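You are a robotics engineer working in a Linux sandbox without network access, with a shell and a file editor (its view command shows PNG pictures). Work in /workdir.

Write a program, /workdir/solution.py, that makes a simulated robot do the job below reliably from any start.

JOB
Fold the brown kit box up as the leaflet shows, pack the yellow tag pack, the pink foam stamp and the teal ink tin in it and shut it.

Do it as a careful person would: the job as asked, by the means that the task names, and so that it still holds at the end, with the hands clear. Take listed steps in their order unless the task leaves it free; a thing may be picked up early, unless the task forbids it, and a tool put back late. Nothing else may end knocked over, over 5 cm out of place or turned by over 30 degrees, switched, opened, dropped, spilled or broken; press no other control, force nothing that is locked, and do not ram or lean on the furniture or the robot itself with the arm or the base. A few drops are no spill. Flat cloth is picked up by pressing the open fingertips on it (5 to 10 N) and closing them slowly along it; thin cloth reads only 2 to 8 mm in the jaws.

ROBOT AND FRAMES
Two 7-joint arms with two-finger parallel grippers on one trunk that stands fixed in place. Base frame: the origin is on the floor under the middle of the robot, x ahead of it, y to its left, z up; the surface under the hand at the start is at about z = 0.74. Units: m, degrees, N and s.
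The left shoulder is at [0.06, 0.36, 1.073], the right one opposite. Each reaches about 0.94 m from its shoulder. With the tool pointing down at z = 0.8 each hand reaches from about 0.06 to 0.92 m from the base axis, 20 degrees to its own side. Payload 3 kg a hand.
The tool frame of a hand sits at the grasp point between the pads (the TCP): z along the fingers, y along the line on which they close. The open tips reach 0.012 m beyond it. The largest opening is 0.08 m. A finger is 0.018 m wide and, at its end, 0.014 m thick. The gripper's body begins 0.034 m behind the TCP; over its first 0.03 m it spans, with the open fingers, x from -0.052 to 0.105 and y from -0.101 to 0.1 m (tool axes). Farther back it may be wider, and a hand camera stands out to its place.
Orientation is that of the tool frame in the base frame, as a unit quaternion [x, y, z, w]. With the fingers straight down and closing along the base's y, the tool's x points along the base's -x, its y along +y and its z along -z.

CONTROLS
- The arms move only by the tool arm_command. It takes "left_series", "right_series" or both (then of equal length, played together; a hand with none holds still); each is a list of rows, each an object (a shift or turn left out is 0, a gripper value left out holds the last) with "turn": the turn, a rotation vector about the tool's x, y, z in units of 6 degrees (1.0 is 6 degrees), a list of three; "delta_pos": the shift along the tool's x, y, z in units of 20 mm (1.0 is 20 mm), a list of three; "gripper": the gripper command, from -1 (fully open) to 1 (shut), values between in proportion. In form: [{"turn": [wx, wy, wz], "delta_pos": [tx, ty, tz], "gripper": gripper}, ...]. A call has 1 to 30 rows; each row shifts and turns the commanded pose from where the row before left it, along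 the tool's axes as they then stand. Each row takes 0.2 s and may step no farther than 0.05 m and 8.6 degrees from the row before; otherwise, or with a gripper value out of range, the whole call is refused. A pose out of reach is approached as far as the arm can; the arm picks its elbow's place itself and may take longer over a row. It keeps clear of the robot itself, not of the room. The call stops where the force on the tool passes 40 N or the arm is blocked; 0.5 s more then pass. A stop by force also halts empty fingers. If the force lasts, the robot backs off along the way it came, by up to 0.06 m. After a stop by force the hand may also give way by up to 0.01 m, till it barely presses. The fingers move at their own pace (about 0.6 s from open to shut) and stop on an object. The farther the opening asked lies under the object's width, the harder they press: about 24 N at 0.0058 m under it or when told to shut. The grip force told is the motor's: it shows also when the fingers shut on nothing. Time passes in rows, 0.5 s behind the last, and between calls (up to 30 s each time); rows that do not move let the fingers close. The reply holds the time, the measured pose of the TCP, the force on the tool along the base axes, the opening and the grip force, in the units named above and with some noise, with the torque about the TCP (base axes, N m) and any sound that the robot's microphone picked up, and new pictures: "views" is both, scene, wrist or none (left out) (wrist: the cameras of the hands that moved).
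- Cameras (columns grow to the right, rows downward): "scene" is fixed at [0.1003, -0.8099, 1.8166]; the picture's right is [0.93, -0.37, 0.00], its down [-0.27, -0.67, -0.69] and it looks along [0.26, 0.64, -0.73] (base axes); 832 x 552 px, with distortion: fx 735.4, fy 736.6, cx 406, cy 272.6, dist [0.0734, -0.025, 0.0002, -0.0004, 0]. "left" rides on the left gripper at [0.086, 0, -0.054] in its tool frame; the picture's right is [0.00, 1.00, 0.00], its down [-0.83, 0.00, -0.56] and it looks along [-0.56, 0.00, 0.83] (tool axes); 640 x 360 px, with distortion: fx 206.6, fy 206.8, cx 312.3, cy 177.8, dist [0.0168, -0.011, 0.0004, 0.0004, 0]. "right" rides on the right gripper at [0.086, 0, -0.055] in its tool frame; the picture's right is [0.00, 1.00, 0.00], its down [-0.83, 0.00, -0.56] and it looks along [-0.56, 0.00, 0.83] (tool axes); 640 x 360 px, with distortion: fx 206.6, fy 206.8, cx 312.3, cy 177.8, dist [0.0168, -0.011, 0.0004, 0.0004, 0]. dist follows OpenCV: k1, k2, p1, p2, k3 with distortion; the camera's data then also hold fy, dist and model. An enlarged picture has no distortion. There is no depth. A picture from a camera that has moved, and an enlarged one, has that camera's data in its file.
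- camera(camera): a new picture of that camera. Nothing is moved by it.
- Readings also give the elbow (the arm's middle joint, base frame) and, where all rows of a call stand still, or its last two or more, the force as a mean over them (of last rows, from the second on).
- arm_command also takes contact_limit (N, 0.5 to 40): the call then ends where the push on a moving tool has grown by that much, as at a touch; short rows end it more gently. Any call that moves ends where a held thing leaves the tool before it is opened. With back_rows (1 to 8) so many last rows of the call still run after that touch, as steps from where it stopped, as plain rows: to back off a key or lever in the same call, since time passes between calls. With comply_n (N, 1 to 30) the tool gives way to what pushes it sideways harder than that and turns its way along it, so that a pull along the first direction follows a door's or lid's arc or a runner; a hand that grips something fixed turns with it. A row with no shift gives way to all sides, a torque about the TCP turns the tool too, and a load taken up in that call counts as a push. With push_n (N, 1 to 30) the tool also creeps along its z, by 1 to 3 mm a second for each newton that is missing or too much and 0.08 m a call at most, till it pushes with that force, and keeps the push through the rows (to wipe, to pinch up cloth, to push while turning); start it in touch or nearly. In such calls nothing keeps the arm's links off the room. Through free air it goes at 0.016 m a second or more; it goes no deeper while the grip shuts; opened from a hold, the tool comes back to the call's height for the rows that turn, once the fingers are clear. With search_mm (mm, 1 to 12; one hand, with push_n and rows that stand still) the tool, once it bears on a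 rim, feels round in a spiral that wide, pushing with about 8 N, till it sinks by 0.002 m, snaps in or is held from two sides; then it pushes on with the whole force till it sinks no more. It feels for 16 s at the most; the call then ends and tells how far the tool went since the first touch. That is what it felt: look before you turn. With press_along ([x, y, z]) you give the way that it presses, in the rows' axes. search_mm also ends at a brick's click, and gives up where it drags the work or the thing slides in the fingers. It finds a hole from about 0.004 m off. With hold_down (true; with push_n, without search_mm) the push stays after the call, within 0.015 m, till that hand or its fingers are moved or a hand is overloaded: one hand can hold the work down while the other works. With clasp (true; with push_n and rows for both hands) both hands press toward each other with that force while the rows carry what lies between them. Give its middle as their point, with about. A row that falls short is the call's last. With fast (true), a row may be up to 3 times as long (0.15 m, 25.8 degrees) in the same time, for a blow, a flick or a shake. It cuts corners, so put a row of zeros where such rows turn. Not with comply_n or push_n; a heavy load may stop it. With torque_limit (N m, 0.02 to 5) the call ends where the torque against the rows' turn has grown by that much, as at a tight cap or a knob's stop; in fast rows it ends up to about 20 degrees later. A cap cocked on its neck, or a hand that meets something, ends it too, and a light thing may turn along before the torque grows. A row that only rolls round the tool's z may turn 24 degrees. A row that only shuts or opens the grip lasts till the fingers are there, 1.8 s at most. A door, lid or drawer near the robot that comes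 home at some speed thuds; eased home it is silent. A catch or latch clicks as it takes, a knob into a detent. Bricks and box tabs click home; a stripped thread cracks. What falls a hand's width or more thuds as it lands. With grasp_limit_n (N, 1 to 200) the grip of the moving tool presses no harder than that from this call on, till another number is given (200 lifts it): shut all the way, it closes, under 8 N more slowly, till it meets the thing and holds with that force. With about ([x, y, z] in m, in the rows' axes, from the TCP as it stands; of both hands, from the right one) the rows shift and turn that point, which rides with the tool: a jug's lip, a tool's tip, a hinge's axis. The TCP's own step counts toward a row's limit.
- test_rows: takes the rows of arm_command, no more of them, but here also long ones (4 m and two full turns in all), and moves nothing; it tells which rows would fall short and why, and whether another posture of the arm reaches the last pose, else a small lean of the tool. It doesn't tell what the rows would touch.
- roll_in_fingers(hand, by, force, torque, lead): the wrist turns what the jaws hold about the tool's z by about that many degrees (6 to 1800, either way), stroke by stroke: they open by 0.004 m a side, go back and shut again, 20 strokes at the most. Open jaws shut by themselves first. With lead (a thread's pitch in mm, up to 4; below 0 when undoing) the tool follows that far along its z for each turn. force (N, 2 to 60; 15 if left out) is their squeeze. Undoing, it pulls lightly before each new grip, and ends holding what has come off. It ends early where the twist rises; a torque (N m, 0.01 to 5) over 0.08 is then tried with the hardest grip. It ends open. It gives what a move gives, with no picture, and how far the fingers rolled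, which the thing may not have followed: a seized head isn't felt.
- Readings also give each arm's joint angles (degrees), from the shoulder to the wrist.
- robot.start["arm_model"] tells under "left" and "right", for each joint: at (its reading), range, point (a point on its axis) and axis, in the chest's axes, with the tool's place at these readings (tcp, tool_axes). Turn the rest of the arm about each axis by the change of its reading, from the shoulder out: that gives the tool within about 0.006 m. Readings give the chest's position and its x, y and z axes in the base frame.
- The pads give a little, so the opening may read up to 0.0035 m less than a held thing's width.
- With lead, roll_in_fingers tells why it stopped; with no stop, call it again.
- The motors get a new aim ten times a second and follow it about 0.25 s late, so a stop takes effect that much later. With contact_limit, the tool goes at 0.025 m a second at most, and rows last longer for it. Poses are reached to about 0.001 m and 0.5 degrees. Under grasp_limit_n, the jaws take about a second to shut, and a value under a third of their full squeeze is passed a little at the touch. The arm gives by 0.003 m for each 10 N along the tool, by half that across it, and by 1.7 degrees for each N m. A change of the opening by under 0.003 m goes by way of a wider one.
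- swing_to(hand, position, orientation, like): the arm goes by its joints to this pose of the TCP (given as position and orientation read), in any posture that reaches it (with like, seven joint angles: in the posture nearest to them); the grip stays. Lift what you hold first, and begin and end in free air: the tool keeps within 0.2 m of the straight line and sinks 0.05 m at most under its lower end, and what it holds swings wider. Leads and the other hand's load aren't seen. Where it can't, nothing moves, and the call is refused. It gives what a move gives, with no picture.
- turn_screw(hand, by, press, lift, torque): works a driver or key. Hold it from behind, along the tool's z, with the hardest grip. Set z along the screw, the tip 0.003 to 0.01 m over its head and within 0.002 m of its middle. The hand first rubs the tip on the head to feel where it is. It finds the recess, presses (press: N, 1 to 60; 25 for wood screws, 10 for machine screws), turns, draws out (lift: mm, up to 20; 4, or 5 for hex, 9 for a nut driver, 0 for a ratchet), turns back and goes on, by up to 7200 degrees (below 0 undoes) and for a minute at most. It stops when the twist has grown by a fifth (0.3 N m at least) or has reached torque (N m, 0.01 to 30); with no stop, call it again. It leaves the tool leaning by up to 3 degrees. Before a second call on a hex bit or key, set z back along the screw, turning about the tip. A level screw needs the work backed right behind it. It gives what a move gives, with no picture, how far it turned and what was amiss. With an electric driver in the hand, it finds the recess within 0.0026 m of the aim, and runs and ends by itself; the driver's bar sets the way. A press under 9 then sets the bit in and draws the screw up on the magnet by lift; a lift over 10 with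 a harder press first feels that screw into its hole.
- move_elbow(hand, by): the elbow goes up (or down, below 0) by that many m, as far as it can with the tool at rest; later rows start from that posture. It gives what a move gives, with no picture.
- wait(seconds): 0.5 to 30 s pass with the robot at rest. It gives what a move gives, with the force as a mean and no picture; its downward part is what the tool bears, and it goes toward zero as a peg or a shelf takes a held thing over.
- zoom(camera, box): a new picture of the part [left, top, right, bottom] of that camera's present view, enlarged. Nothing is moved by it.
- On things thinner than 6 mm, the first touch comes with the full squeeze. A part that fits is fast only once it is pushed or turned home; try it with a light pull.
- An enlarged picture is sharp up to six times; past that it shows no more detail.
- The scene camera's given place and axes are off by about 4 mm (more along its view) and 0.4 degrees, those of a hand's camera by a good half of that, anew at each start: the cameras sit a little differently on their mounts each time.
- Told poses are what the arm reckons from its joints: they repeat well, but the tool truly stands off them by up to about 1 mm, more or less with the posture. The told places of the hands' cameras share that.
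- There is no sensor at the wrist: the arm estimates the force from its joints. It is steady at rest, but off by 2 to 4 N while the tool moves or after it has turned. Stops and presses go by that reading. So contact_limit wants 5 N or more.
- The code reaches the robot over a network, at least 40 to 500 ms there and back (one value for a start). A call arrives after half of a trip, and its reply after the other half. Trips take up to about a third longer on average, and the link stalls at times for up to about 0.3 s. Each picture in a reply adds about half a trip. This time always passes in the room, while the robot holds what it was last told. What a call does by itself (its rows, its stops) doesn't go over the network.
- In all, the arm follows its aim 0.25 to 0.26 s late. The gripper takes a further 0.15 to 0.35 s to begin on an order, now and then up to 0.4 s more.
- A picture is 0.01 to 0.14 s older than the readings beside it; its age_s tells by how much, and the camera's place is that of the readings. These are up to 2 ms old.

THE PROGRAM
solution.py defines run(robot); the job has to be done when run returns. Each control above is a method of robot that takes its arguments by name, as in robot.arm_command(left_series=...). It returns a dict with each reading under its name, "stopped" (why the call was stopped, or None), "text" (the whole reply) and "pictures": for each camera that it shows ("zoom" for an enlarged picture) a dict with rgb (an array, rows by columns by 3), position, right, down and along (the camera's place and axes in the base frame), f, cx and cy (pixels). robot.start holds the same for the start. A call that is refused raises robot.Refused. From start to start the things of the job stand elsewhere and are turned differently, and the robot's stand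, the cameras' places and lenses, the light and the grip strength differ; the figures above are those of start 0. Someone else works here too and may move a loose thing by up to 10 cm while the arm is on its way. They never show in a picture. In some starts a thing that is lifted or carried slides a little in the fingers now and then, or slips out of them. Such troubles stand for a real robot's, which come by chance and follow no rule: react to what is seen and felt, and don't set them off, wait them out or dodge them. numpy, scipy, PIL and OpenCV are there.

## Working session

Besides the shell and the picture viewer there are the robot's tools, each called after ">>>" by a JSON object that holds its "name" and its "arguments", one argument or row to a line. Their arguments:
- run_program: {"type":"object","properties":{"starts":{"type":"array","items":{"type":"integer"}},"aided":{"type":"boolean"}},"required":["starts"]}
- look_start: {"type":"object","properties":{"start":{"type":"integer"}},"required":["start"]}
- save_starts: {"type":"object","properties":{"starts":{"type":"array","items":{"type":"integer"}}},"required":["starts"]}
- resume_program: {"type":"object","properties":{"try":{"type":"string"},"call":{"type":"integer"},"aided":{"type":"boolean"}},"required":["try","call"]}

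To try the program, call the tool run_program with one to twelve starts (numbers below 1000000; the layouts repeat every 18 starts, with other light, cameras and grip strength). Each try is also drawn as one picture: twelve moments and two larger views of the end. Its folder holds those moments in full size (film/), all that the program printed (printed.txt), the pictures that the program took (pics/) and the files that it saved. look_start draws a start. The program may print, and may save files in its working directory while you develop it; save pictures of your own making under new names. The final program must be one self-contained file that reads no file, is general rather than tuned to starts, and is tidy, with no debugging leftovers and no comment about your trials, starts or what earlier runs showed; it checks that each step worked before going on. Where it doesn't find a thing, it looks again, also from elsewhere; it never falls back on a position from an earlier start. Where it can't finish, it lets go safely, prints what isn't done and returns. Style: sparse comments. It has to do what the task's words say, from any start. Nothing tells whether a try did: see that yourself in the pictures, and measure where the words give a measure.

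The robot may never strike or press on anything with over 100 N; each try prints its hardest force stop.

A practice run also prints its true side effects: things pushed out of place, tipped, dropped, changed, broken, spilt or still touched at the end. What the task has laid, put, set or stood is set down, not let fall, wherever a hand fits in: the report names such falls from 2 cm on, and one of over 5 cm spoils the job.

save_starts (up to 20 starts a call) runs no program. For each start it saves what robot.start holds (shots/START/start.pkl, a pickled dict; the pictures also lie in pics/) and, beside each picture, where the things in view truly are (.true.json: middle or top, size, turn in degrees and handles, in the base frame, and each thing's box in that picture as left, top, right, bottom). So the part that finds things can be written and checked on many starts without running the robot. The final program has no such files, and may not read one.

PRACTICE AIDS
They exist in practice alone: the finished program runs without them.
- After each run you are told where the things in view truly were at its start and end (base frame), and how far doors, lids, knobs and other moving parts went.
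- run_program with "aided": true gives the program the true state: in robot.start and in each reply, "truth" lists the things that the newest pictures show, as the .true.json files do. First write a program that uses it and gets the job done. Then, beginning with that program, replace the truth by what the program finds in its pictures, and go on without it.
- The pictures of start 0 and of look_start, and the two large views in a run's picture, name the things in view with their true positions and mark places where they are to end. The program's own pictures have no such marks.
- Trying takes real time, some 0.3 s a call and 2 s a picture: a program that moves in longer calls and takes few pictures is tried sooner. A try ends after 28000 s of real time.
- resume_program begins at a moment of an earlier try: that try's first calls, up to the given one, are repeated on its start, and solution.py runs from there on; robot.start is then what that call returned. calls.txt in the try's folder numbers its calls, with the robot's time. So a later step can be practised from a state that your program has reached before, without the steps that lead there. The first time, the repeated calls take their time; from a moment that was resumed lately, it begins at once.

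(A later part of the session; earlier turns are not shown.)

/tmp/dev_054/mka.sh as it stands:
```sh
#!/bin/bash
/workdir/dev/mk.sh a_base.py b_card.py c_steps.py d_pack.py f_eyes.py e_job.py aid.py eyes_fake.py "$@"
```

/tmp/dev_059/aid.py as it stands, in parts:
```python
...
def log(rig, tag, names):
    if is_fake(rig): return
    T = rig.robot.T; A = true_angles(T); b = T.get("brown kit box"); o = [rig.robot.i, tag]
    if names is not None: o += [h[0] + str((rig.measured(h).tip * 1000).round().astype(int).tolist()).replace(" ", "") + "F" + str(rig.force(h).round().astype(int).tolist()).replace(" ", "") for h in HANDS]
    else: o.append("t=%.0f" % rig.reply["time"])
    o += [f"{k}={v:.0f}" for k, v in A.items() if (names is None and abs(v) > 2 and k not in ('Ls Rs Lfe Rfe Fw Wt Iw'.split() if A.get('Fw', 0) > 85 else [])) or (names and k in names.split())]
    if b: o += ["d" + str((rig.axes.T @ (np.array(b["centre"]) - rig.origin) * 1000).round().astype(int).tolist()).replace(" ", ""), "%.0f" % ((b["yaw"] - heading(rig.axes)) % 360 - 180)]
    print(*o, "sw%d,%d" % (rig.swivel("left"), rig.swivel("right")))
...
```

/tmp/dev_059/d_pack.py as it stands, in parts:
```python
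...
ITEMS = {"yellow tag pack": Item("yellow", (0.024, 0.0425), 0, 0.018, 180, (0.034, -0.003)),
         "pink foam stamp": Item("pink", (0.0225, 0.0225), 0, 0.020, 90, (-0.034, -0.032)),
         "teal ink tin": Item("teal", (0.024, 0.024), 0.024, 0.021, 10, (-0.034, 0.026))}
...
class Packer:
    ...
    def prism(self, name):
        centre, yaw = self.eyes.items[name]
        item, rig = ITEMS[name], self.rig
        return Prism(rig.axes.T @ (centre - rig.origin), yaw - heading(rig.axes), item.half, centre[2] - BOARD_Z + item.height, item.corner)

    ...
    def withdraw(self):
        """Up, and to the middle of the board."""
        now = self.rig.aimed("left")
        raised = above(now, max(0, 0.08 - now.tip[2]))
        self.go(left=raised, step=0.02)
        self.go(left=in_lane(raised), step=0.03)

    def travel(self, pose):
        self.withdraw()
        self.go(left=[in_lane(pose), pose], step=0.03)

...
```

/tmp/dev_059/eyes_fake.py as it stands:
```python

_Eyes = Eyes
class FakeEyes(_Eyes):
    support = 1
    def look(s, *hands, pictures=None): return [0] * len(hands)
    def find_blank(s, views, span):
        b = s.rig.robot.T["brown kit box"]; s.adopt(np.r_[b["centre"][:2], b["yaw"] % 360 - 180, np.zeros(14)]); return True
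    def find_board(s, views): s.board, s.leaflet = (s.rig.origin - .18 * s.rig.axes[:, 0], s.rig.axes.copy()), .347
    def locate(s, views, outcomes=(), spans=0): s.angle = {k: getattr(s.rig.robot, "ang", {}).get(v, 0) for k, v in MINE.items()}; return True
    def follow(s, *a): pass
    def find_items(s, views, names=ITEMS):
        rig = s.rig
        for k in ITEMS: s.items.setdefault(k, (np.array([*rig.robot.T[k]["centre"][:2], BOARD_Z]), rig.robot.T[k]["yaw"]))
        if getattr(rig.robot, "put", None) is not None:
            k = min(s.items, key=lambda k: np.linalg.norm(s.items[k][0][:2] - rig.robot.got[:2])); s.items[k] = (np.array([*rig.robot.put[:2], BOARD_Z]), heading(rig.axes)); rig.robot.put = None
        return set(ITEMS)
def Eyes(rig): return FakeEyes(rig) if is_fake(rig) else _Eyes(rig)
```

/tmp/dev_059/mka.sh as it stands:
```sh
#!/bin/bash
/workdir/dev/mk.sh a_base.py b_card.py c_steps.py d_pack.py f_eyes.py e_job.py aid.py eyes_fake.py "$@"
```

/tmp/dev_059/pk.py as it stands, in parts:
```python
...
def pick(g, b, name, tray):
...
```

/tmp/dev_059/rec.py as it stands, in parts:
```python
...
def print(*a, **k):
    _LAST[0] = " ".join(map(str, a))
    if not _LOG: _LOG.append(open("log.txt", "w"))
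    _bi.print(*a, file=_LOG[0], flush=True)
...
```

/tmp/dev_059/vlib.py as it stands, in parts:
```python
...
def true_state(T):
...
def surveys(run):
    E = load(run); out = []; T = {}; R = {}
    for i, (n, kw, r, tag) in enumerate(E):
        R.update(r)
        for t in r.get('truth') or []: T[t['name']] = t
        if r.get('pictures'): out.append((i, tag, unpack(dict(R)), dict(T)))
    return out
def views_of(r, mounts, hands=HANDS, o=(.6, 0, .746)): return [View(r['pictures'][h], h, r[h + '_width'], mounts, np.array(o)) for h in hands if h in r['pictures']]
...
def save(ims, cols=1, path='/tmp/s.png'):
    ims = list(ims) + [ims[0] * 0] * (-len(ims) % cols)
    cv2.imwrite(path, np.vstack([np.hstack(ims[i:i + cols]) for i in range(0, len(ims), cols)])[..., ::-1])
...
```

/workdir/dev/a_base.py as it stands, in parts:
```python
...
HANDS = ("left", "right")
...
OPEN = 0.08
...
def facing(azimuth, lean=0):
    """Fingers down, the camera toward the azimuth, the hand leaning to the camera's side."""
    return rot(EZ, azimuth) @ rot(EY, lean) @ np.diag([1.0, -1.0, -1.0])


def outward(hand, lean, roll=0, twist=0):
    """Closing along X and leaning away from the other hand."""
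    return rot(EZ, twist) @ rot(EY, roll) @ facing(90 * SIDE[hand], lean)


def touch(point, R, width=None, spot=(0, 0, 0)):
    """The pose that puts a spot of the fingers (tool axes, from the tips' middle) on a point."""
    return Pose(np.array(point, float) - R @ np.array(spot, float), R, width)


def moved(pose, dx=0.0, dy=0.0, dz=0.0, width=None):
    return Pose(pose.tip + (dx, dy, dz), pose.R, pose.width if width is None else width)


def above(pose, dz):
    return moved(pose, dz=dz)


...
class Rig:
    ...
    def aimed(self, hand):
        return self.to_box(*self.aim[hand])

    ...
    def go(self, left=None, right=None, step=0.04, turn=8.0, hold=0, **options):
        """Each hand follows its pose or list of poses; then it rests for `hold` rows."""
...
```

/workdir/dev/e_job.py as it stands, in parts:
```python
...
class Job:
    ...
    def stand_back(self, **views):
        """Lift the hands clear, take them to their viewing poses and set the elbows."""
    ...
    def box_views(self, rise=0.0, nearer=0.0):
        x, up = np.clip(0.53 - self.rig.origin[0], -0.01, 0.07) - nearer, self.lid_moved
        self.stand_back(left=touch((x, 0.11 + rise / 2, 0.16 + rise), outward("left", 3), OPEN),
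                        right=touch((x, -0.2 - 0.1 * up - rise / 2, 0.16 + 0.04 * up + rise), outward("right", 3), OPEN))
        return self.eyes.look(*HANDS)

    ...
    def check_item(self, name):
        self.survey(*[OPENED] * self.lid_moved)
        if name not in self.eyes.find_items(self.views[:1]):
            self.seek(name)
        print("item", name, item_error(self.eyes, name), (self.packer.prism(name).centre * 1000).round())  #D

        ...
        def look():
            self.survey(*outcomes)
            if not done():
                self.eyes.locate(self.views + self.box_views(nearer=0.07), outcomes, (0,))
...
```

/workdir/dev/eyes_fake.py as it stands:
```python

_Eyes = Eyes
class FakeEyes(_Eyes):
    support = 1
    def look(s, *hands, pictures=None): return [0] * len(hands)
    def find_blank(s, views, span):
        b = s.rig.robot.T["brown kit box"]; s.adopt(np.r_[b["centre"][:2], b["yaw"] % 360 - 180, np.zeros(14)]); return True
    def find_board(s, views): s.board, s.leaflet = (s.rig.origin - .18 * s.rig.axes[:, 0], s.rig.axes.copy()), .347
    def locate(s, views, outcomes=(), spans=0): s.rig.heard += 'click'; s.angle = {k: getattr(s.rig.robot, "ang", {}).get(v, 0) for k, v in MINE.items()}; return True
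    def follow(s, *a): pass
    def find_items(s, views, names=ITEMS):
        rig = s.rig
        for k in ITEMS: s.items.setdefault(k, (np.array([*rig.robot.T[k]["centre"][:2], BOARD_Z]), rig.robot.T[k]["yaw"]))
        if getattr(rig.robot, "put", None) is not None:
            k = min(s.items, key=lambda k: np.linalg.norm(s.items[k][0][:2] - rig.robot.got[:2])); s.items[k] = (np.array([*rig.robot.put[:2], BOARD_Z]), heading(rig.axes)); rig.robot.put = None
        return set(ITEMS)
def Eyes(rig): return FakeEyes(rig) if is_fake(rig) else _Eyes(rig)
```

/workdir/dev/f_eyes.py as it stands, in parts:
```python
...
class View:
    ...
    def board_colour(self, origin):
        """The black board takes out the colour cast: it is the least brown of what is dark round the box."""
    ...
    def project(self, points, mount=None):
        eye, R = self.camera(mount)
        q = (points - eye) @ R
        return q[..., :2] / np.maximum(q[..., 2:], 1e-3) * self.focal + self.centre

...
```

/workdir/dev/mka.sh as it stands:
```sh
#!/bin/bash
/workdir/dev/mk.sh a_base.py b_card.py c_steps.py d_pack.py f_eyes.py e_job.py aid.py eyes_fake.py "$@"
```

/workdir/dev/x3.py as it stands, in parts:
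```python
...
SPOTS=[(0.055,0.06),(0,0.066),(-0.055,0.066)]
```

View /tmp/s.png

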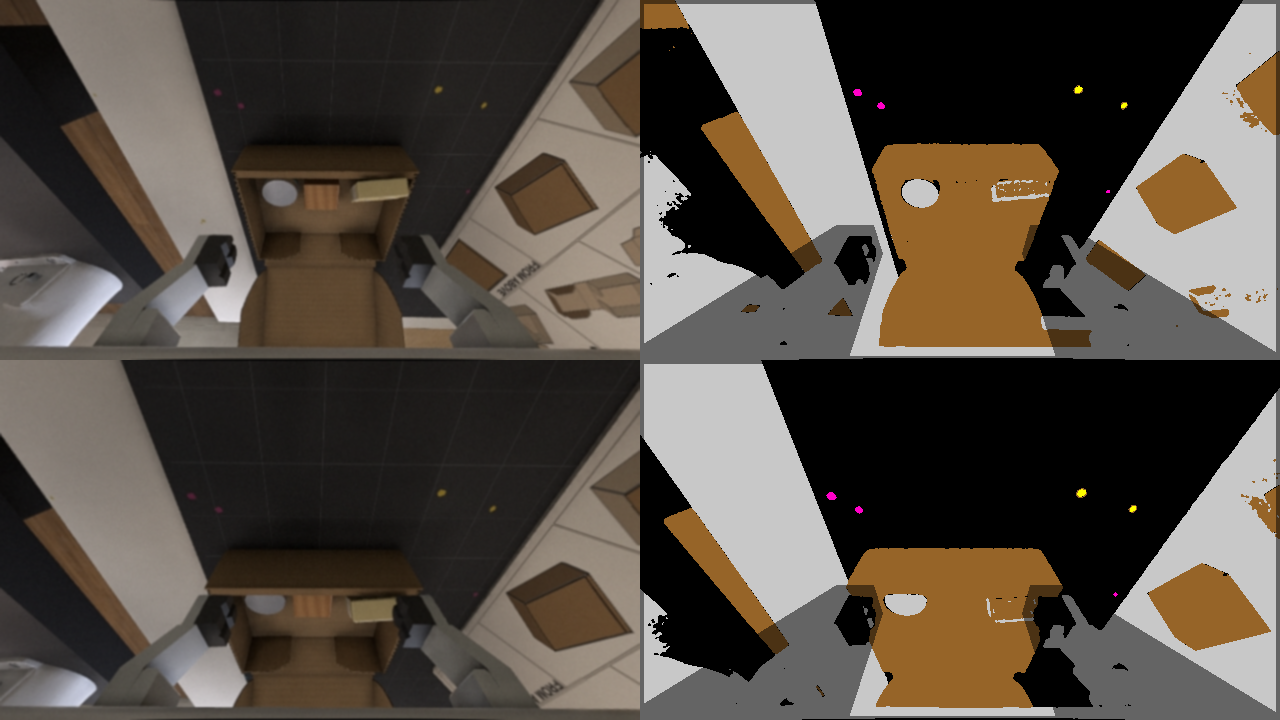

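```bash
cd /workdir/dev; cat > x2.py <<'E'

def _drops(self):
    P, rig = self.packer, self.rig
    for name, (x, y) in zip(ITEMS, SPOTS):
        self.check_item(name)
        grasp = P.pick(name)._replace(width=None)
        if abs(x) > 1:
            x, y = P.prism(list(ITEMS)[int(abs(x)) - 2]).centre[:2] + (0.005, y)
            P.withdraw(); rig.go(left=touch((x, y, 0.08), facing(90)), step=0.03); rig.go(left=moved(rig.aimed("left"), width=0.07), hold=5)
        else:
            P.travel(touch((x, y + 0.06, 0.08), facing(90)))
            rig.go(left=[touch((x, y, 0.08), facing(90)), touch((x, y - 0.09, 0.08), facing(90), 0.07)], step=0.0301, hold=3)
        rig.go(left=above(rig.aimed("left"), 0.05))
    self.box_views()
    self.stand_back(left=touch((0, 0.2, 0.12), outward("left", 0), OPEN)); self.eyes.look("left")
    for name in ITEMS:
        t = rig.robot.T[name]; print("DROP", name, ((np.array(t["centre"]) - rig.origin) @ rig.axes * 1000).round(), t["yaw"], t["tilt"])
    raise SystemError("done")
Job.pack = _drops
E
(cat x2.py; echo "SPOTS=[(0.055,0.105),(0,0.10),(-0.055,0.10)]") > x3.py; FROM=062_start57 ./mka.sh x3.py
```

```text
(no output)
```

>>> {"name": "resume_program", "arguments": {
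  "try": "062_start57",
  "call": 244,
  "aided": true
}}

```text
start 57: the program ran to its end; ended at 477 s after 23 calls; force stops 0; side effects: none; picture: runs/064_start57/film.png
truly, at the start (base frame, m): brown kit box middle [0.609, -0.033, 0.747], turned -177.0 degrees; yellow tag pack middle [0.66, 0.284, 0.755], turned 99.0 degrees; brown kit box inside top [0.609, -0.035, 0.749], turned -177.0 degrees; pink foam stamp middle [0.553, 0.217, 0.756], turned -99.0 degrees; teal ink tin middle [0.542, 0.294, 0.756], turned -83.0 degrees; brown kit box right side middle [0.491, -0.039, 0.747], turned to 0.0 degrees (shut 90.0, open 0.0); brown kit box right front ear middle [0.486, 0.068, 0.747], turned to -0.0 degrees (shut 90.0, open 0.0); brown kit box right back ear middle [0.496, -0.147, 0.747], turned to 0.0 degrees (shut 90.0, open 0.0); brown kit box front wall middle [0.604, 0.075, 0.747], turned to -0.0 degrees (shut 90.0, open 0.0); brown kit box back wall middle [0.614, -0.142, 0.747], turned to -0.0 degrees (shut 90.0, open 0.0); brown kit box wall top middle [0.602, 0.105, 0.747], turned to -0.0 degrees (shut 90.0, open 0.0); brown kit box inner wall middle [0.601, 0.134, 0.747], turned to -0.0 degrees (shut 90.0, open 0.0); brown kit box right lid wing middle [0.512, -0.253, 0.747], turned to 0.0 degrees (shut 90.0, open 0.0); black work board middle [0.7, -0.051, 0.743], turned -87.0 degrees; brown kit box left side middle [0.727, -0.028, 0.747], turned to 0.0 degrees (shut 90.0, open 0.0); brown kit box lid middle [0.619, -0.244, 0.747], turned to 0.0 degrees (shut 90.0, open 0.0)
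truly, at the end (base frame, m): brown kit box middle [0.56, -0.079, 0.747], turned -177.0 degrees; yellow tag pack middle [0.659, 0.282, 0.755], turned 99.0 degrees; brown kit box inside top [0.56, -0.08, 0.749], turned -177.0 degrees; pink foam stamp middle [0.553, 0.217, 0.756], turned -99.0 degrees; teal ink tin middle [0.542, 0.294, 0.756], turned -83.0 degrees; brown kit box lid flap middle [0.57, -0.274, 0.917], turned to 92.2 degrees (shut 90.0, open 0.0); brown kit box lid middle [0.569, -0.246, 0.844], turned to 11.1 degrees (shut 90.0, open 0.0); brown kit box right lid wing middle [0.47, -0.24, 0.857], turned to 55.0 degrees (shut 90.0, open 0.0); brown kit box back wall middle [0.565, -0.18, 0.765], turned to 41.7 degrees (shut 90.0, open 0.0); brown kit box right back ear middle [0.502, -0.159, 0.774], turned to 91.5 degrees (shut 90.0, open 0.0); brown kit box inner wall middle [0.556, -0.004, 0.775], turned to 93.5 degrees (shut 90.0, open 0.0); brown kit box right side middle [0.468, -0.084, 0.774], turned to 90.3 degrees (shut 90.0, open 0.0); brown kit box left side middle [0.651, -0.074, 0.774], turned to 89.8 degrees (shut 90.0, open 0.0); black work board middle [0.7, -0.051, 0.743], turned -87.0 degrees; leaflet middle [0.872, -0.043, 0.879], turned -87.0 degrees; yellow t-shirt middle [0.701, -0.738, 0.773], its own corners (two of the hem, then the upper outer ends) [[0.791, -0.708, 0.75], [0.709, -0.701, 0.741], [0.63, -0.669, 0.745], [0.738, -0.824, 0.741]], the middle of its top edge [0.621, -0.777, 0.754], 20% lying open
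truly, parts that move: brown kit box right side turns from 90 (shut) to 0 (open) degrees: 0 at the start, 0 to 90.3 on the way, 90.3 at the end; brown kit box right front ear turns from 90 (shut) to 0 (open) degrees: -0 at the start, -0 to -0 on the way, -0 at the end; brown kit box right back ear turns from 90 (shut) to 0 (open) degrees: 0 at the start, 0 to 91.5 on the way, 91.5 at the end; brown kit box front wall turns from 90 (shut) to 0 (open) degrees: -0 at the start, -0 to 89.5 on the way, 89.5 at the end; brown kit box back wall turns from 90 (shut) to 0 (open) degrees: -0 at the start, -0 to 41.7 on the way, 41.7 at the end; brown kit box wall top turns from 90 (shut) to 0 (open) degrees: -0 at the start, -0 to 85.7 on the way, 85.7 at the end; brown kit box inner wall turns from 90 (shut) to 0 (open) degrees: -0 at the start, -0 to 93.5 on the way, 93.5 at the end; brown kit box right lid wing turns from 90 (shut) to 0 (open) degrees: 0 at the start, 0 to 55 on the way, 55 at the end
replaying 242 calls
END Giving up: stopped in row 3 (left hand): the held thing left the tool; the commanded pose  back wall> call 265 Ls=90 Rs=90 Lfe=90 Rfe=90 Fw=90 Wt=86 Iw=94 Lbe=91 Rbe=92 Bw=42 Lid=11 Lw=54 Rw=55 Fl=92 box=[0.56, -0.079] yaw=-177.0
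```

```bash
cd /workdir/dev; grep DROP ../runs/064_start57/log.txt; (cat x2.py; echo "SPOTS=[(0.055,0.085),(0,0.08),(-0.055,0.08)]") > x3.py; FROM=062_start57 ./mka.sh x3.py
```

```text
(no output)
```

>>> {"name": "resume_program", "arguments": {
  "try": "062_start57",
  "call": 244,
  "aided": true
}}

```text
start 57: the program ran to its end; ended at 543 s after 75 calls; force stops 0; side effects: kit stamp was dropped, not set down; yellow tag pack was let fall 4 cm into its place; pink foam stamp was let fall 7 cm into its place; teal ink tin was let fall 4 cm into its place; picture: runs/065_start57/film.png
truly, at the start (base frame, m): brown kit box middle [0.609, -0.033, 0.747], turned -177.0 degrees; yellow tag pack middle [0.66, 0.284, 0.755], turned 99.0 degrees; brown kit box inside top [0.609, -0.035, 0.749], turned -177.0 degrees; pink foam stamp middle [0.553, 0.217, 0.756], turned -99.0 degrees; teal ink tin middle [0.542, 0.294, 0.756], turned -83.0 degrees; brown kit box right side middle [0.491, -0.039, 0.747], turned to 0.0 degrees (shut 90.0, open 0.0); brown kit box right front ear middle [0.486, 0.068, 0.747], turned to -0.0 degrees (shut 90.0, open 0.0); brown kit box right back ear middle [0.496, -0.147, 0.747], turned to 0.0 degrees (shut 90.0, open 0.0); brown kit box front wall middle [0.604, 0.075, 0.747], turned to -0.0 degrees (shut 90.0, open 0.0); brown kit box back wall middle [0.614, -0.142, 0.747], turned to -0.0 degrees (shut 90.0, open 0.0); brown kit box wall top middle [0.602, 0.105, 0.747], turned to -0.0 degrees (shut 90.0, open 0.0); brown kit box inner wall middle [0.601, 0.134, 0.747], turned to -0.0 degrees (shut 90.0, open 0.0); brown kit box right lid wing middle [0.512, -0.253, 0.747], turned to 0.0 degrees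 (shut 90.0, open 0.0); black work board middle [0.7, -0.051, 0.743], turned -87.0 degrees; brown kit box left side middle [0.727, -0.028, 0.747], turned to 0.0 degrees (shut 90.0, open 0.0); brown kit box lid middle [0.619, -0.244, 0.747], turned to 0.0 degrees (shut 90.0, open 0.0)
truly, at the end (base frame, m): brown kit box middle [0.561, -0.08, 0.747], turned -177.0 degrees; yellow tag pack middle [0.616, -0.049, 0.758], turned 3.0 degrees; brown kit box inside top [0.561, -0.082, 0.749], turned -177.0 degrees; pink foam stamp middle [0.558, -0.061, 0.759], turned 93.0 degrees; teal ink tin middle [0.495, -0.063, 0.773], turned -13.0 degrees; brown kit box lid flap middle [0.571, -0.278, 0.916], turned to 92.2 degrees (shut 90.0, open 0.0); brown kit box wall top middle [0.557, -0.002, 0.801], turned to 85.7 degrees (shut 90.0, open 0.0); brown kit box front wall middle [0.557, 0.001, 0.774], turned to 89.5 degrees (shut 90.0, open 0.0); brown kit box inner wall middle [0.557, -0.006, 0.775], turned to 93.5 degrees (shut 90.0, open 0.0); brown kit box lid middle [0.57, -0.249, 0.843], turned to 10.9 degrees (shut 90.0, open 0.0); brown kit box right lid wing middle [0.47, -0.243, 0.856], turned to 55.0 degrees (shut 90.0, open 0.0); brown kit box left lid wing middle [0.668, -0.233, 0.856], turned to 53.5 degrees (shut 90.0, open 0.0); brown kit box right side middle [0.47, -0.085, 0.774], turned to 90.3 degrees (shut 90.0, open 0.0); brown kit box left side middle [0.652, -0.076, 0.774], turned to 89.8 degrees (shut 90.0, open 0.0); black work board middle [0.7, -0.051, 0.743], turned -87.0 degrees; brown kit box back wall middle [0.566, -0.182, 0.765], turned to 41.2 degrees (shut 90.0, open 0.0)
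truly, parts that move: brown kit box right side turns from 90 (shut) to 0 (open) degrees: 0 at the start, 0 to 90.3 on the way, 90.3 at the end; brown kit box right front ear turns from 90 (shut) to 0 (open) degrees: -0 at the start, -0 to -0 on the way, -0 at the end; brown kit box right back ear turns from 90 (shut) to 0 (open) degrees: 0 at the start, 0 to 91.5 on the way, 91.4 at the end; brown kit box front wall turns from 90 (shut) to 0 (open) degrees: -0 at the start, -0 to 89.5 on the way, 89.5 at the end; brown kit box back wall turns from 90 (shut) to 0 (open) degrees: -0 at the start, -0 to 41.7 on the way, 41.2 at the end; brown kit box wall top turns from 90 (shut) to 0 (open) degrees: -0 at the start, -0 to 85.7 on the way, 85.7 at the end; brown kit box inner wall turns from 90 (shut) to 0 (open) degrees: -0 at the start, -0 to 93.5 on the way, 93.5 at the end; brown kit box right lid wing turns from 90 (shut) to 0 (open) degrees: 0 at the start, 0 to 55 on the way, 55 at the end
replaying 242 calls
FAILED SystemError('done')
END Traceback (most recent call last):
  File "solution.py", line 1599, in run
    try: _run(P back wall> call 317 Ls=90 Rs=90 Lfe=90 Rfe=90 Fw=90 Wt=86 Iw=94 Lbe=91 Rbe=91 Bw=41 Lid=11 Lw=54 Rw=55 Fl=92 box=[0.561, -0.08] yaw=-177.0
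```

```bash
cd /workdir/dev; grep DROP ../runs/065_start57/log.txt
```

```text
DROP yellow tag pack [57. 27. 12.] 3.0 0
DROP pink foam stamp [-1. 18. 13.] 93.0 180
DROP teal ink tin [-64.  20.  27.] -13.0 85
```

```bash
cd /workdir/dev; cat > ch.py <<'E'
from vlib import *
ims=[]
for a in sys.argv[1:]:
    run,c=a.split(':'); i,tag,r,T=[s for s in surveys(run) if s[0]==int(c)][0]; o=np.r_[true_state(T)[:2],.746]
    v=views_of(r,{h:np.zeros(6) for h in HANDS},o=o)[0]
    L=np.log(v.rgb+4)-v.board_colour(o); red,blue=L[...,0]-L[...,1],L[...,2]-L[...,1]
    c=np.int32(v.project(np.mean([T[k]['centre'] for k in ITEMS],0))); x0,y0=np.clip(c[0]-110,0,420),np.clip(c[1]-60,0,240)
    cr=lambda im: cv2.resize(np.uint8(np.clip(im,0,255))[y0:y0+120,x0:x0+220],None,fx=2.5,fy=2.5,interpolation=cv2.INTER_CUBIC)
    g=lambda im,lo,hi: cv2.applyColorMap(np.uint8(np.clip((im-lo)/(hi-lo)*255,0,255)),cv2.COLORMAP_TURBO)[...,::-1]
    ims+=[cr(v.rgb*1.5),cr(g(red,-.1,.6)),cr(g(blue,-.7,.1))]
    for k in list(ITEMS)+['base']:
        p=np.array(T[k]['centre'])+(0,0,.01) if k in T else o+(0,-.03,.003); u,w=np.int32(v.project(p)); print(k[:4],*['%.2f'%im[w-2:w+3,u-2:u+3].mean() for im in (red,blue,v.shade)],end=' | ')
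    print()
save(ims,3)
E
python3 ch.py 063_start57:315 063_start57:316 065_start57:313 065_start57:314
```

```text
yell 0.05 -0.27 1.35 | pink 0.26 -0.38 1.04 | teal -0.04 0.05 1.31 | base 0.19 -0.31 0.90 | 
yell 0.22 -0.33 0.81 | pink 0.21 -0.32 0.74 | teal 0.21 -0.32 0.77 | base -0.35 -0.03 0.46 | 
yell 0.03 -0.13 1.48 | pink 0.26 -0.37 1.03 | teal -0.00 -0.02 1.01 | base 0.17 -0.29 0.89 | 
yell 0.22 -0.32 0.80 | pink 0.21 -0.32 0.76 | teal 0.21 -0.32 0.81 | base -0.32 -0.03 0.50 | 
```

```bash
cd /workdir/dev; ls; wc -l a_base.py b_card.py c_steps.py d_pack.py f_eyes.py e_job.py; cat a_base.py b_card.py
```

```text
a_base.py
aid.py
all.py
arm.py
b_card.py
c_steps.py
calls.py
ch.py
d_pack.py
e_job.py
eyes_fake.py
eyes_true.py
f_eyes.py
fake.py
fb.py
fb2.py
hd.py
ib.py
lg.sh
lib0.py
log.txt
m.py
mk.sh
mka.sh
old
pk.py
plan.py
pv.py
rec.py
recs.py
rect.py
rp.py
sb.py
scan.py
sheet.py
sl.py
st.py
st_ok_shut.py
t.py
tx.py
var.py
vb.py
views.py
vlib.py
x1.py
x2.py
x3.py
  217 a_base.py
   35 b_card.py
  438 c_steps.py
  183 d_pack.py
  361 f_eyes.py
  225 e_job.py
 1459 total
"""Fold the kit box, pack the three items and shut it.

Most poses are given in the box frame: origin under the middle of the box's base, on the work board;
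X toward the far side, Y toward the front wall, Z up. Lengths in m, angles in degrees.
"""
from collections import namedtuple
from contextlib import suppress
from itertools import product

import cv2
import numpy as np
from scipy.optimize import least_squares
from scipy.spatial.transform import Rotation
from scipy.stats import theilslopes

HANDS = ("left", "right")
SIDE = {"left": 1, "right": -1}
EX, EY, EZ = np.eye(3)
BOARD_Z = 0.746
TIP = 0.0123                                # fingertips beyond the TCP
FINGER, HALF_FINGER = 0.0137, 0.0085        # a fingertip's thickness and half width
OPEN = 0.08
LEFT_SHOULDER = np.array([0.06, 0.36, 1.073])
SWIVEL = {"left": 0, "right": 36}           # the right elbow stands out, so that the forearms clear each other


class Hitch(Exception):
    """A step did not go as meant."""


# ---------------------------------------------------------------- poses

Pose = namedtuple("Pose", "tip R width")    # tip: the middle between the fingertips


def rot(axis, deg):
    return cv2.Rodrigues(np.asarray(axis, float) * np.radians(deg))[0]


def sincos(deg):
    return np.sin(np.radians(deg)), np.cos(np.radians(deg))


def heading(R):
    return np.degrees(np.arctan2(R[1, 0], R[0, 0]))


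def arc(start, end, step=7):
    return np.linspace(start, end, int(abs(end - start) / step) + 2)[1:]


def facing(azimuth, lean=0):
    """Fingers down, the camera toward the azimuth, the hand leaning to the camera's side."""
    return rot(EZ, azimuth) @ rot(EY, lean) @ np.diag([1.0, -1.0, -1.0])


def outward(hand, lean, roll=0, twist=0):
    """Closing along X and leaning away from the other hand."""
    return rot(EZ, twist) @ rot(EY, roll) @ facing(90 * SIDE[hand], lean)


def touch(point, R, width=None, spot=(0, 0, 0)):
    """The pose that puts a spot of the fingers (tool axes, from the tips' middle) on a point."""
    return Pose(np.array(point, float) - R @ np.array(spot, float), R, width)


def moved(pose, dx=0.0, dy=0.0, dz=0.0, width=None):
    return Pose(pose.tip + (dx, dy, dz), pose.R, pose.width if width is None else width)


def above(pose, dz):
    return moved(pose, dz=dz)


# ---------------------------------------------------------------- arms

class Rig:
    """Moves the hands through poses of the box frame."""

    def __init__(self, robot):
        self.robot, self.reply = robot, robot.start
        self.origin, self.axes = np.array([0.6, 0, BOARD_Z]), np.eye(3)     # the middle of the work space, till the box is found
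        self.aim = {hand: self.tcp(hand) for hand in HANDS}
        self.heard = ""

    def call(self, name, **args):
        try:
            reply = getattr(self.robot, name)(**args)
        except self.robot.Refused as refusal:
            raise Hitch(f"{name} was refused: {refusal}") from refusal
        self.reply = {**self.reply, **reply}
        self.heard += "".join(line for line in reply["text"].splitlines() if line.startswith("heard"))
        return reply

    def tcp(self, hand):
        return np.array(self.reply[hand + "_position"]), Rotation.from_quat(self.reply[hand + "_orientation"]).as_matrix()

    def width(self, hand):
        return self.reply[hand + "_width"]

    def force(self, hand):
        return self.axes.T @ self.reply[hand + "_force"]

    def to_box(self, p, R):
        return Pose(self.axes.T @ (p + TIP * R[:, 2] - self.origin), self.axes.T @ R, None)

    def to_base(self, pose):
        R = self.axes @ pose.R
        return self.origin + self.axes @ pose.tip - TIP * R[:, 2], R

    def aimed(self, hand):
        return self.to_box(*self.aim[hand])

    def measured(self, hand):
        return self.to_box(*self.tcp(hand))

    def rows(self, ways, step, turn):
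        """Rows that take the hands through their ways in step with each other."""
        rows, at = {hand: [] for hand in ways}, dict(self.aim)
        for i in range(max(map(len, ways.values()))):
            legs = {}
            for hand, way in ways.items():
                pose = way[min(i, len(way) - 1)]
                p, R = self.to_base(pose)
                legs[hand] = (p - at[hand][0], Rotation.from_matrix(at[hand][1].T @ R).as_rotvec(degrees=True), pose.width)
            count = max(max(np.linalg.norm(shift) / step, np.linalg.norm(spin) / turn) for shift, spin, _ in legs.values())
            count = max(1, int(np.ceil(count - 1e-6)))
            for hand, (shift, spin, width) in legs.items():
                p, R = at[hand]
                for _ in range(count):
                    row = {"delta_pos": (R.T @ shift / count / 0.02).tolist(), "turn": (spin / count / 6).tolist()}
                    if width is not None:
                        row["gripper"] = float(np.clip(1 - 2 * width / OPEN, -1, 1))
                    rows[hand].append(row)
                    R = R @ Rotation.from_rotvec(spin / count, degrees=True).as_matrix()
                at[hand] = (p + shift, R)
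        return rows, at

    def go(self, left=None, right=None, step=0.04, turn=8.0, hold=0, **options):
        """Each hand follows its pose or list of poses; then it rests for `hold` rows."""
        ways = {hand: way if isinstance(way, list) else [way] for hand, way in zip(HANDS, (left, right)) if way is not None}
        rows, end = self.rows(ways, step, turn)
        series = {hand + "_series": way + [{"delta_pos": [0, 0, 0]}] * hold for hand, way in rows.items()}
        for first in range(0, len(next(iter(series.values()))), 30):
            reply = self.call("arm_command", **{name: way[first:first + 30] for name, way in series.items()}, **options)
            short = [line for line in reply["text"].splitlines() if "short by" in line]
            if reply["stopped"] or short:
                self.aim.update({hand: self.tcp(hand) for hand in (HANDS if reply["stopped"] else ways)})
                raise Hitch(reply["stopped"] or short[0])
        self.aim = end
        for hand in ways:  #D
            if np.linalg.norm(self.tcp(hand)[0] - end[hand][0]) > 0.0025 + 0.0005 * np.linalg.norm(self.force(hand)):  #D
                print("MISS", getattr(self.robot, "i", 0), hand, ((self.measured(hand).tip - self.aimed(hand).tip) * 1000).round(1), self.force(hand).round())  #D

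    def wait(self, seconds):
        self.call("wait", seconds=seconds)

    def ease(self, hand):
        """Stop pressing, gently."""
        if np.linalg.norm(self.force(hand)) > 6:
            self.go(step=0.003, **{hand: self.measured(hand)})

    def bear(self, hand, newtons):
        """Bring a downward press to about this force."""
        self.go(step=0.002, hold=1, **{hand: above(self.aimed(hand), np.clip(0.0003 * (self.force(hand)[2] - newtons), -0.004, 0.004))})

    def release(self, hand, width):
        self.ease(hand)
        self.go(hold=2, grasp_limit_n=200, **{hand: moved(self.aimed(hand), width=width)})

    def chain(self, hand, joints):
        """The TCP, the tool's axes and the elbow's outward swivel at these joint angles (chest axes)."""
        model = self.robot.start["arm_model"][hand]
        R, t, points = np.eye(3), np.zeros(3), []
        for point, axis, change in zip(np.array(model["point"]), model["axis"], np.subtract(joints, model["at"])):
            points.append(R @ point + t)
            turn = rot(axis, change)
            R, t = R @ turn, R @ (point - turn @ point) + t
        reach, elbow = points[4] - points[0], points[3] - points[0]
        across = np.cross(EZ, reach)
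        swivel = np.arctan2(SIDE[hand] * elbow @ across, elbow @ np.cross(reach / np.linalg.norm(reach), across))
        return R @ model["tcp"] + t, R @ np.array(model["tool_axes"]).T, np.degrees(swivel)

    def swivel(self, hand):
        return self.chain(hand, self.reply[hand + "_joint angles"])[2]

    def swing(self, hand, pose):
        """Go to the pose by the joints, into an untwisted posture with the elbow on its usual side; the hand must be well clear."""
        now, swivel, (p, R) = np.array(self.reply[hand + "_joint angles"]), SWIVEL[hand] / 2, self.to_base(pose)
        target = p + self.chain(hand, now)[0] - self.tcp(hand)[0]
        low, high = np.array(self.robot.start["arm_model"][hand]["range"]).T

        def error(joints):
            p2, R2, swivel2 = self.chain(hand, joints)
            return np.r_[5 * (p2 - target), Rotation.from_matrix(R2.T @ R).as_rotvec(), np.radians(swivel2 - swivel)]
        guess = np.clip([30 - swivel, 10 + swivel / 2, 1.5 * swivel, now[3], -0.7 * swivel, now[5], now[6]], low + 1, high - 1)
        like = least_squares(error, guess, bounds=(low, high), max_nfev=40).x
        reply = self.call("swing_to", hand=hand, position=p.tolist(), orientation=Rotation.from_matrix(R).as_quat().tolist(), like=like.tolist())
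        if reply["stopped"]:
            self.aim = {h: self.tcp(h) for h in HANDS}
            raise Hitch(reply["stopped"])
        self.aim[hand] = p, R

    def settle(self, hand, clear=False):
        """In free air: draw the reckoned aim toward the reading, since rows are relative, and set the elbow."""
        (p, R), (p2, R2) = self.aim[hand], self.tcp(hand)
        weight = 1 if np.linalg.norm(p2 - p) > 0.002 else 0.5
        self.aim[hand] = p + weight * (p2 - p), Rotation.from_matrix([R, R2]).mean([1 - weight, weight]).as_matrix()
        swivel = SWIVEL[hand]
        twisted = abs(self.reply[hand + "_joint angles"][2] - 1.5 * swivel) > 70
        if clear and (twisted or self.swivel(hand) < swivel - 24):
            with suppress(Hitch):
                self.swing(hand, self.aimed(hand))
        now = self.swivel(hand)
        if abs(now - swivel) > 6 and (abs(now) > 12 or swivel * now > 0):
            self.call("move_elbow", hand=hand, by=float(0.3 * (sincos(swivel)[1] - sincos(now)[1]) + 0.02 * (swivel == 0)), **({"deg": swivel + 8 * np.sign(now) * (swivel == 0)} if getattr(self.robot, "fake", 0) is True else {}))
            print("elbow", hand, round(now), round(self.swivel(hand)), np.round(self.reply[hand + "_joint angles"][:3]))  #D


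# ---------------------------------------------------------------- the box

HALF = 0.0015                               # half the card's thickness; the creases lie at this height
SIDE_X, SIDE_LENGTH, EAR_Y = 0.0914, 0.0535, 0.078
FRONT_Y, FRONT_HALF, FRONT_CHAIN = 0.0818, 0.089, 0.1147
BACK_Y, WALL, LID = -0.0815, 0.053, 0.153
WING_X, WING, FLAP_Y, FLAP = 0.0874, 0.0453, -0.2875, 0.0475

Panel = namedtuple("Panel", "parent outward crease outline")


def panel(parent, outward, crease, half, flip=None):
    """Outlines are in mm: of a paired panel, to be flipped; else the +X half of a symmetric one."""
    half = np.array(half) / 1000
    return Panel(parent, outward, crease, np.r_[half, half[::-1] * (-1, 1)] if flip is None else half * flip)


PANELS = {"base": panel(None, EY, 0, [(91.4, -81.5), (91.4, 81.8)]),
          "front wall": panel("base", EY, FRONT_Y, [(91.4, 81.8), (93.3, 86), (93.3, 134.8)]),
          "wall top": panel("front wall", EY, 0.1348, [(88.5, 134.8), (88.3, 141.4)]),
          "inner wall": panel("wall top", EY, 0.1414, [(88.3, 141.4), (86.3, 193.2), (68, 193.2), (66, 196.2), (35, 196.2), (33, 193.2)]),
          "back wall": panel("base", -EY, -BACK_Y, [(91.8, -134.6), (91.8, -81.5)]),
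          "lid": panel("back wall", -EY, 0.1346, [(87.4, -287.5), (87.4, -134.6)]),
          "flap": panel("lid", -EY, -FLAP_Y, [(70.4, -334.4), (82.4, -291), (82, -287.5)])}
for _end, _x in (("far", 1), ("near", -1)):
    PANELS[f"{_end} side"] = panel("base", _x * EX, SIDE_X, [(91.4, -78), (145, -78), (145, 78), (91.4, 78)], (_x, 1))
    PANELS[f"{_end} wing"] = panel("lid", _x * EX, WING_X, [(87.4, -283), (132.7, -266), (132.7, -192), (123.5, -174), (115, -160),
                                                            (105, -150), (96.5, -144.5), (87.4, -142.5)], (_x, 1))
    for _ear, _y in (("front", 1), ("back", -1)):
        PANELS[f"{_end} {_ear} ear"] = panel(f"{_end} side", _y * EY, EAR_Y, [(95.5, 78), (143, 78), (143, 119), (133, 139), (95.5, 139)], (_x, _y))
HINGES = list(PANELS)[1:]
LATCHED = {"far side": 90, "near side": 90, "far front ear": 90, "near front ear": 90, "front wall": 90, "wall top": 83, "inner wall": 96}
SHUT = {"back wall": 90, "lid": 91, "far wing": 88, "near wing": 88, "flap": 90}
```

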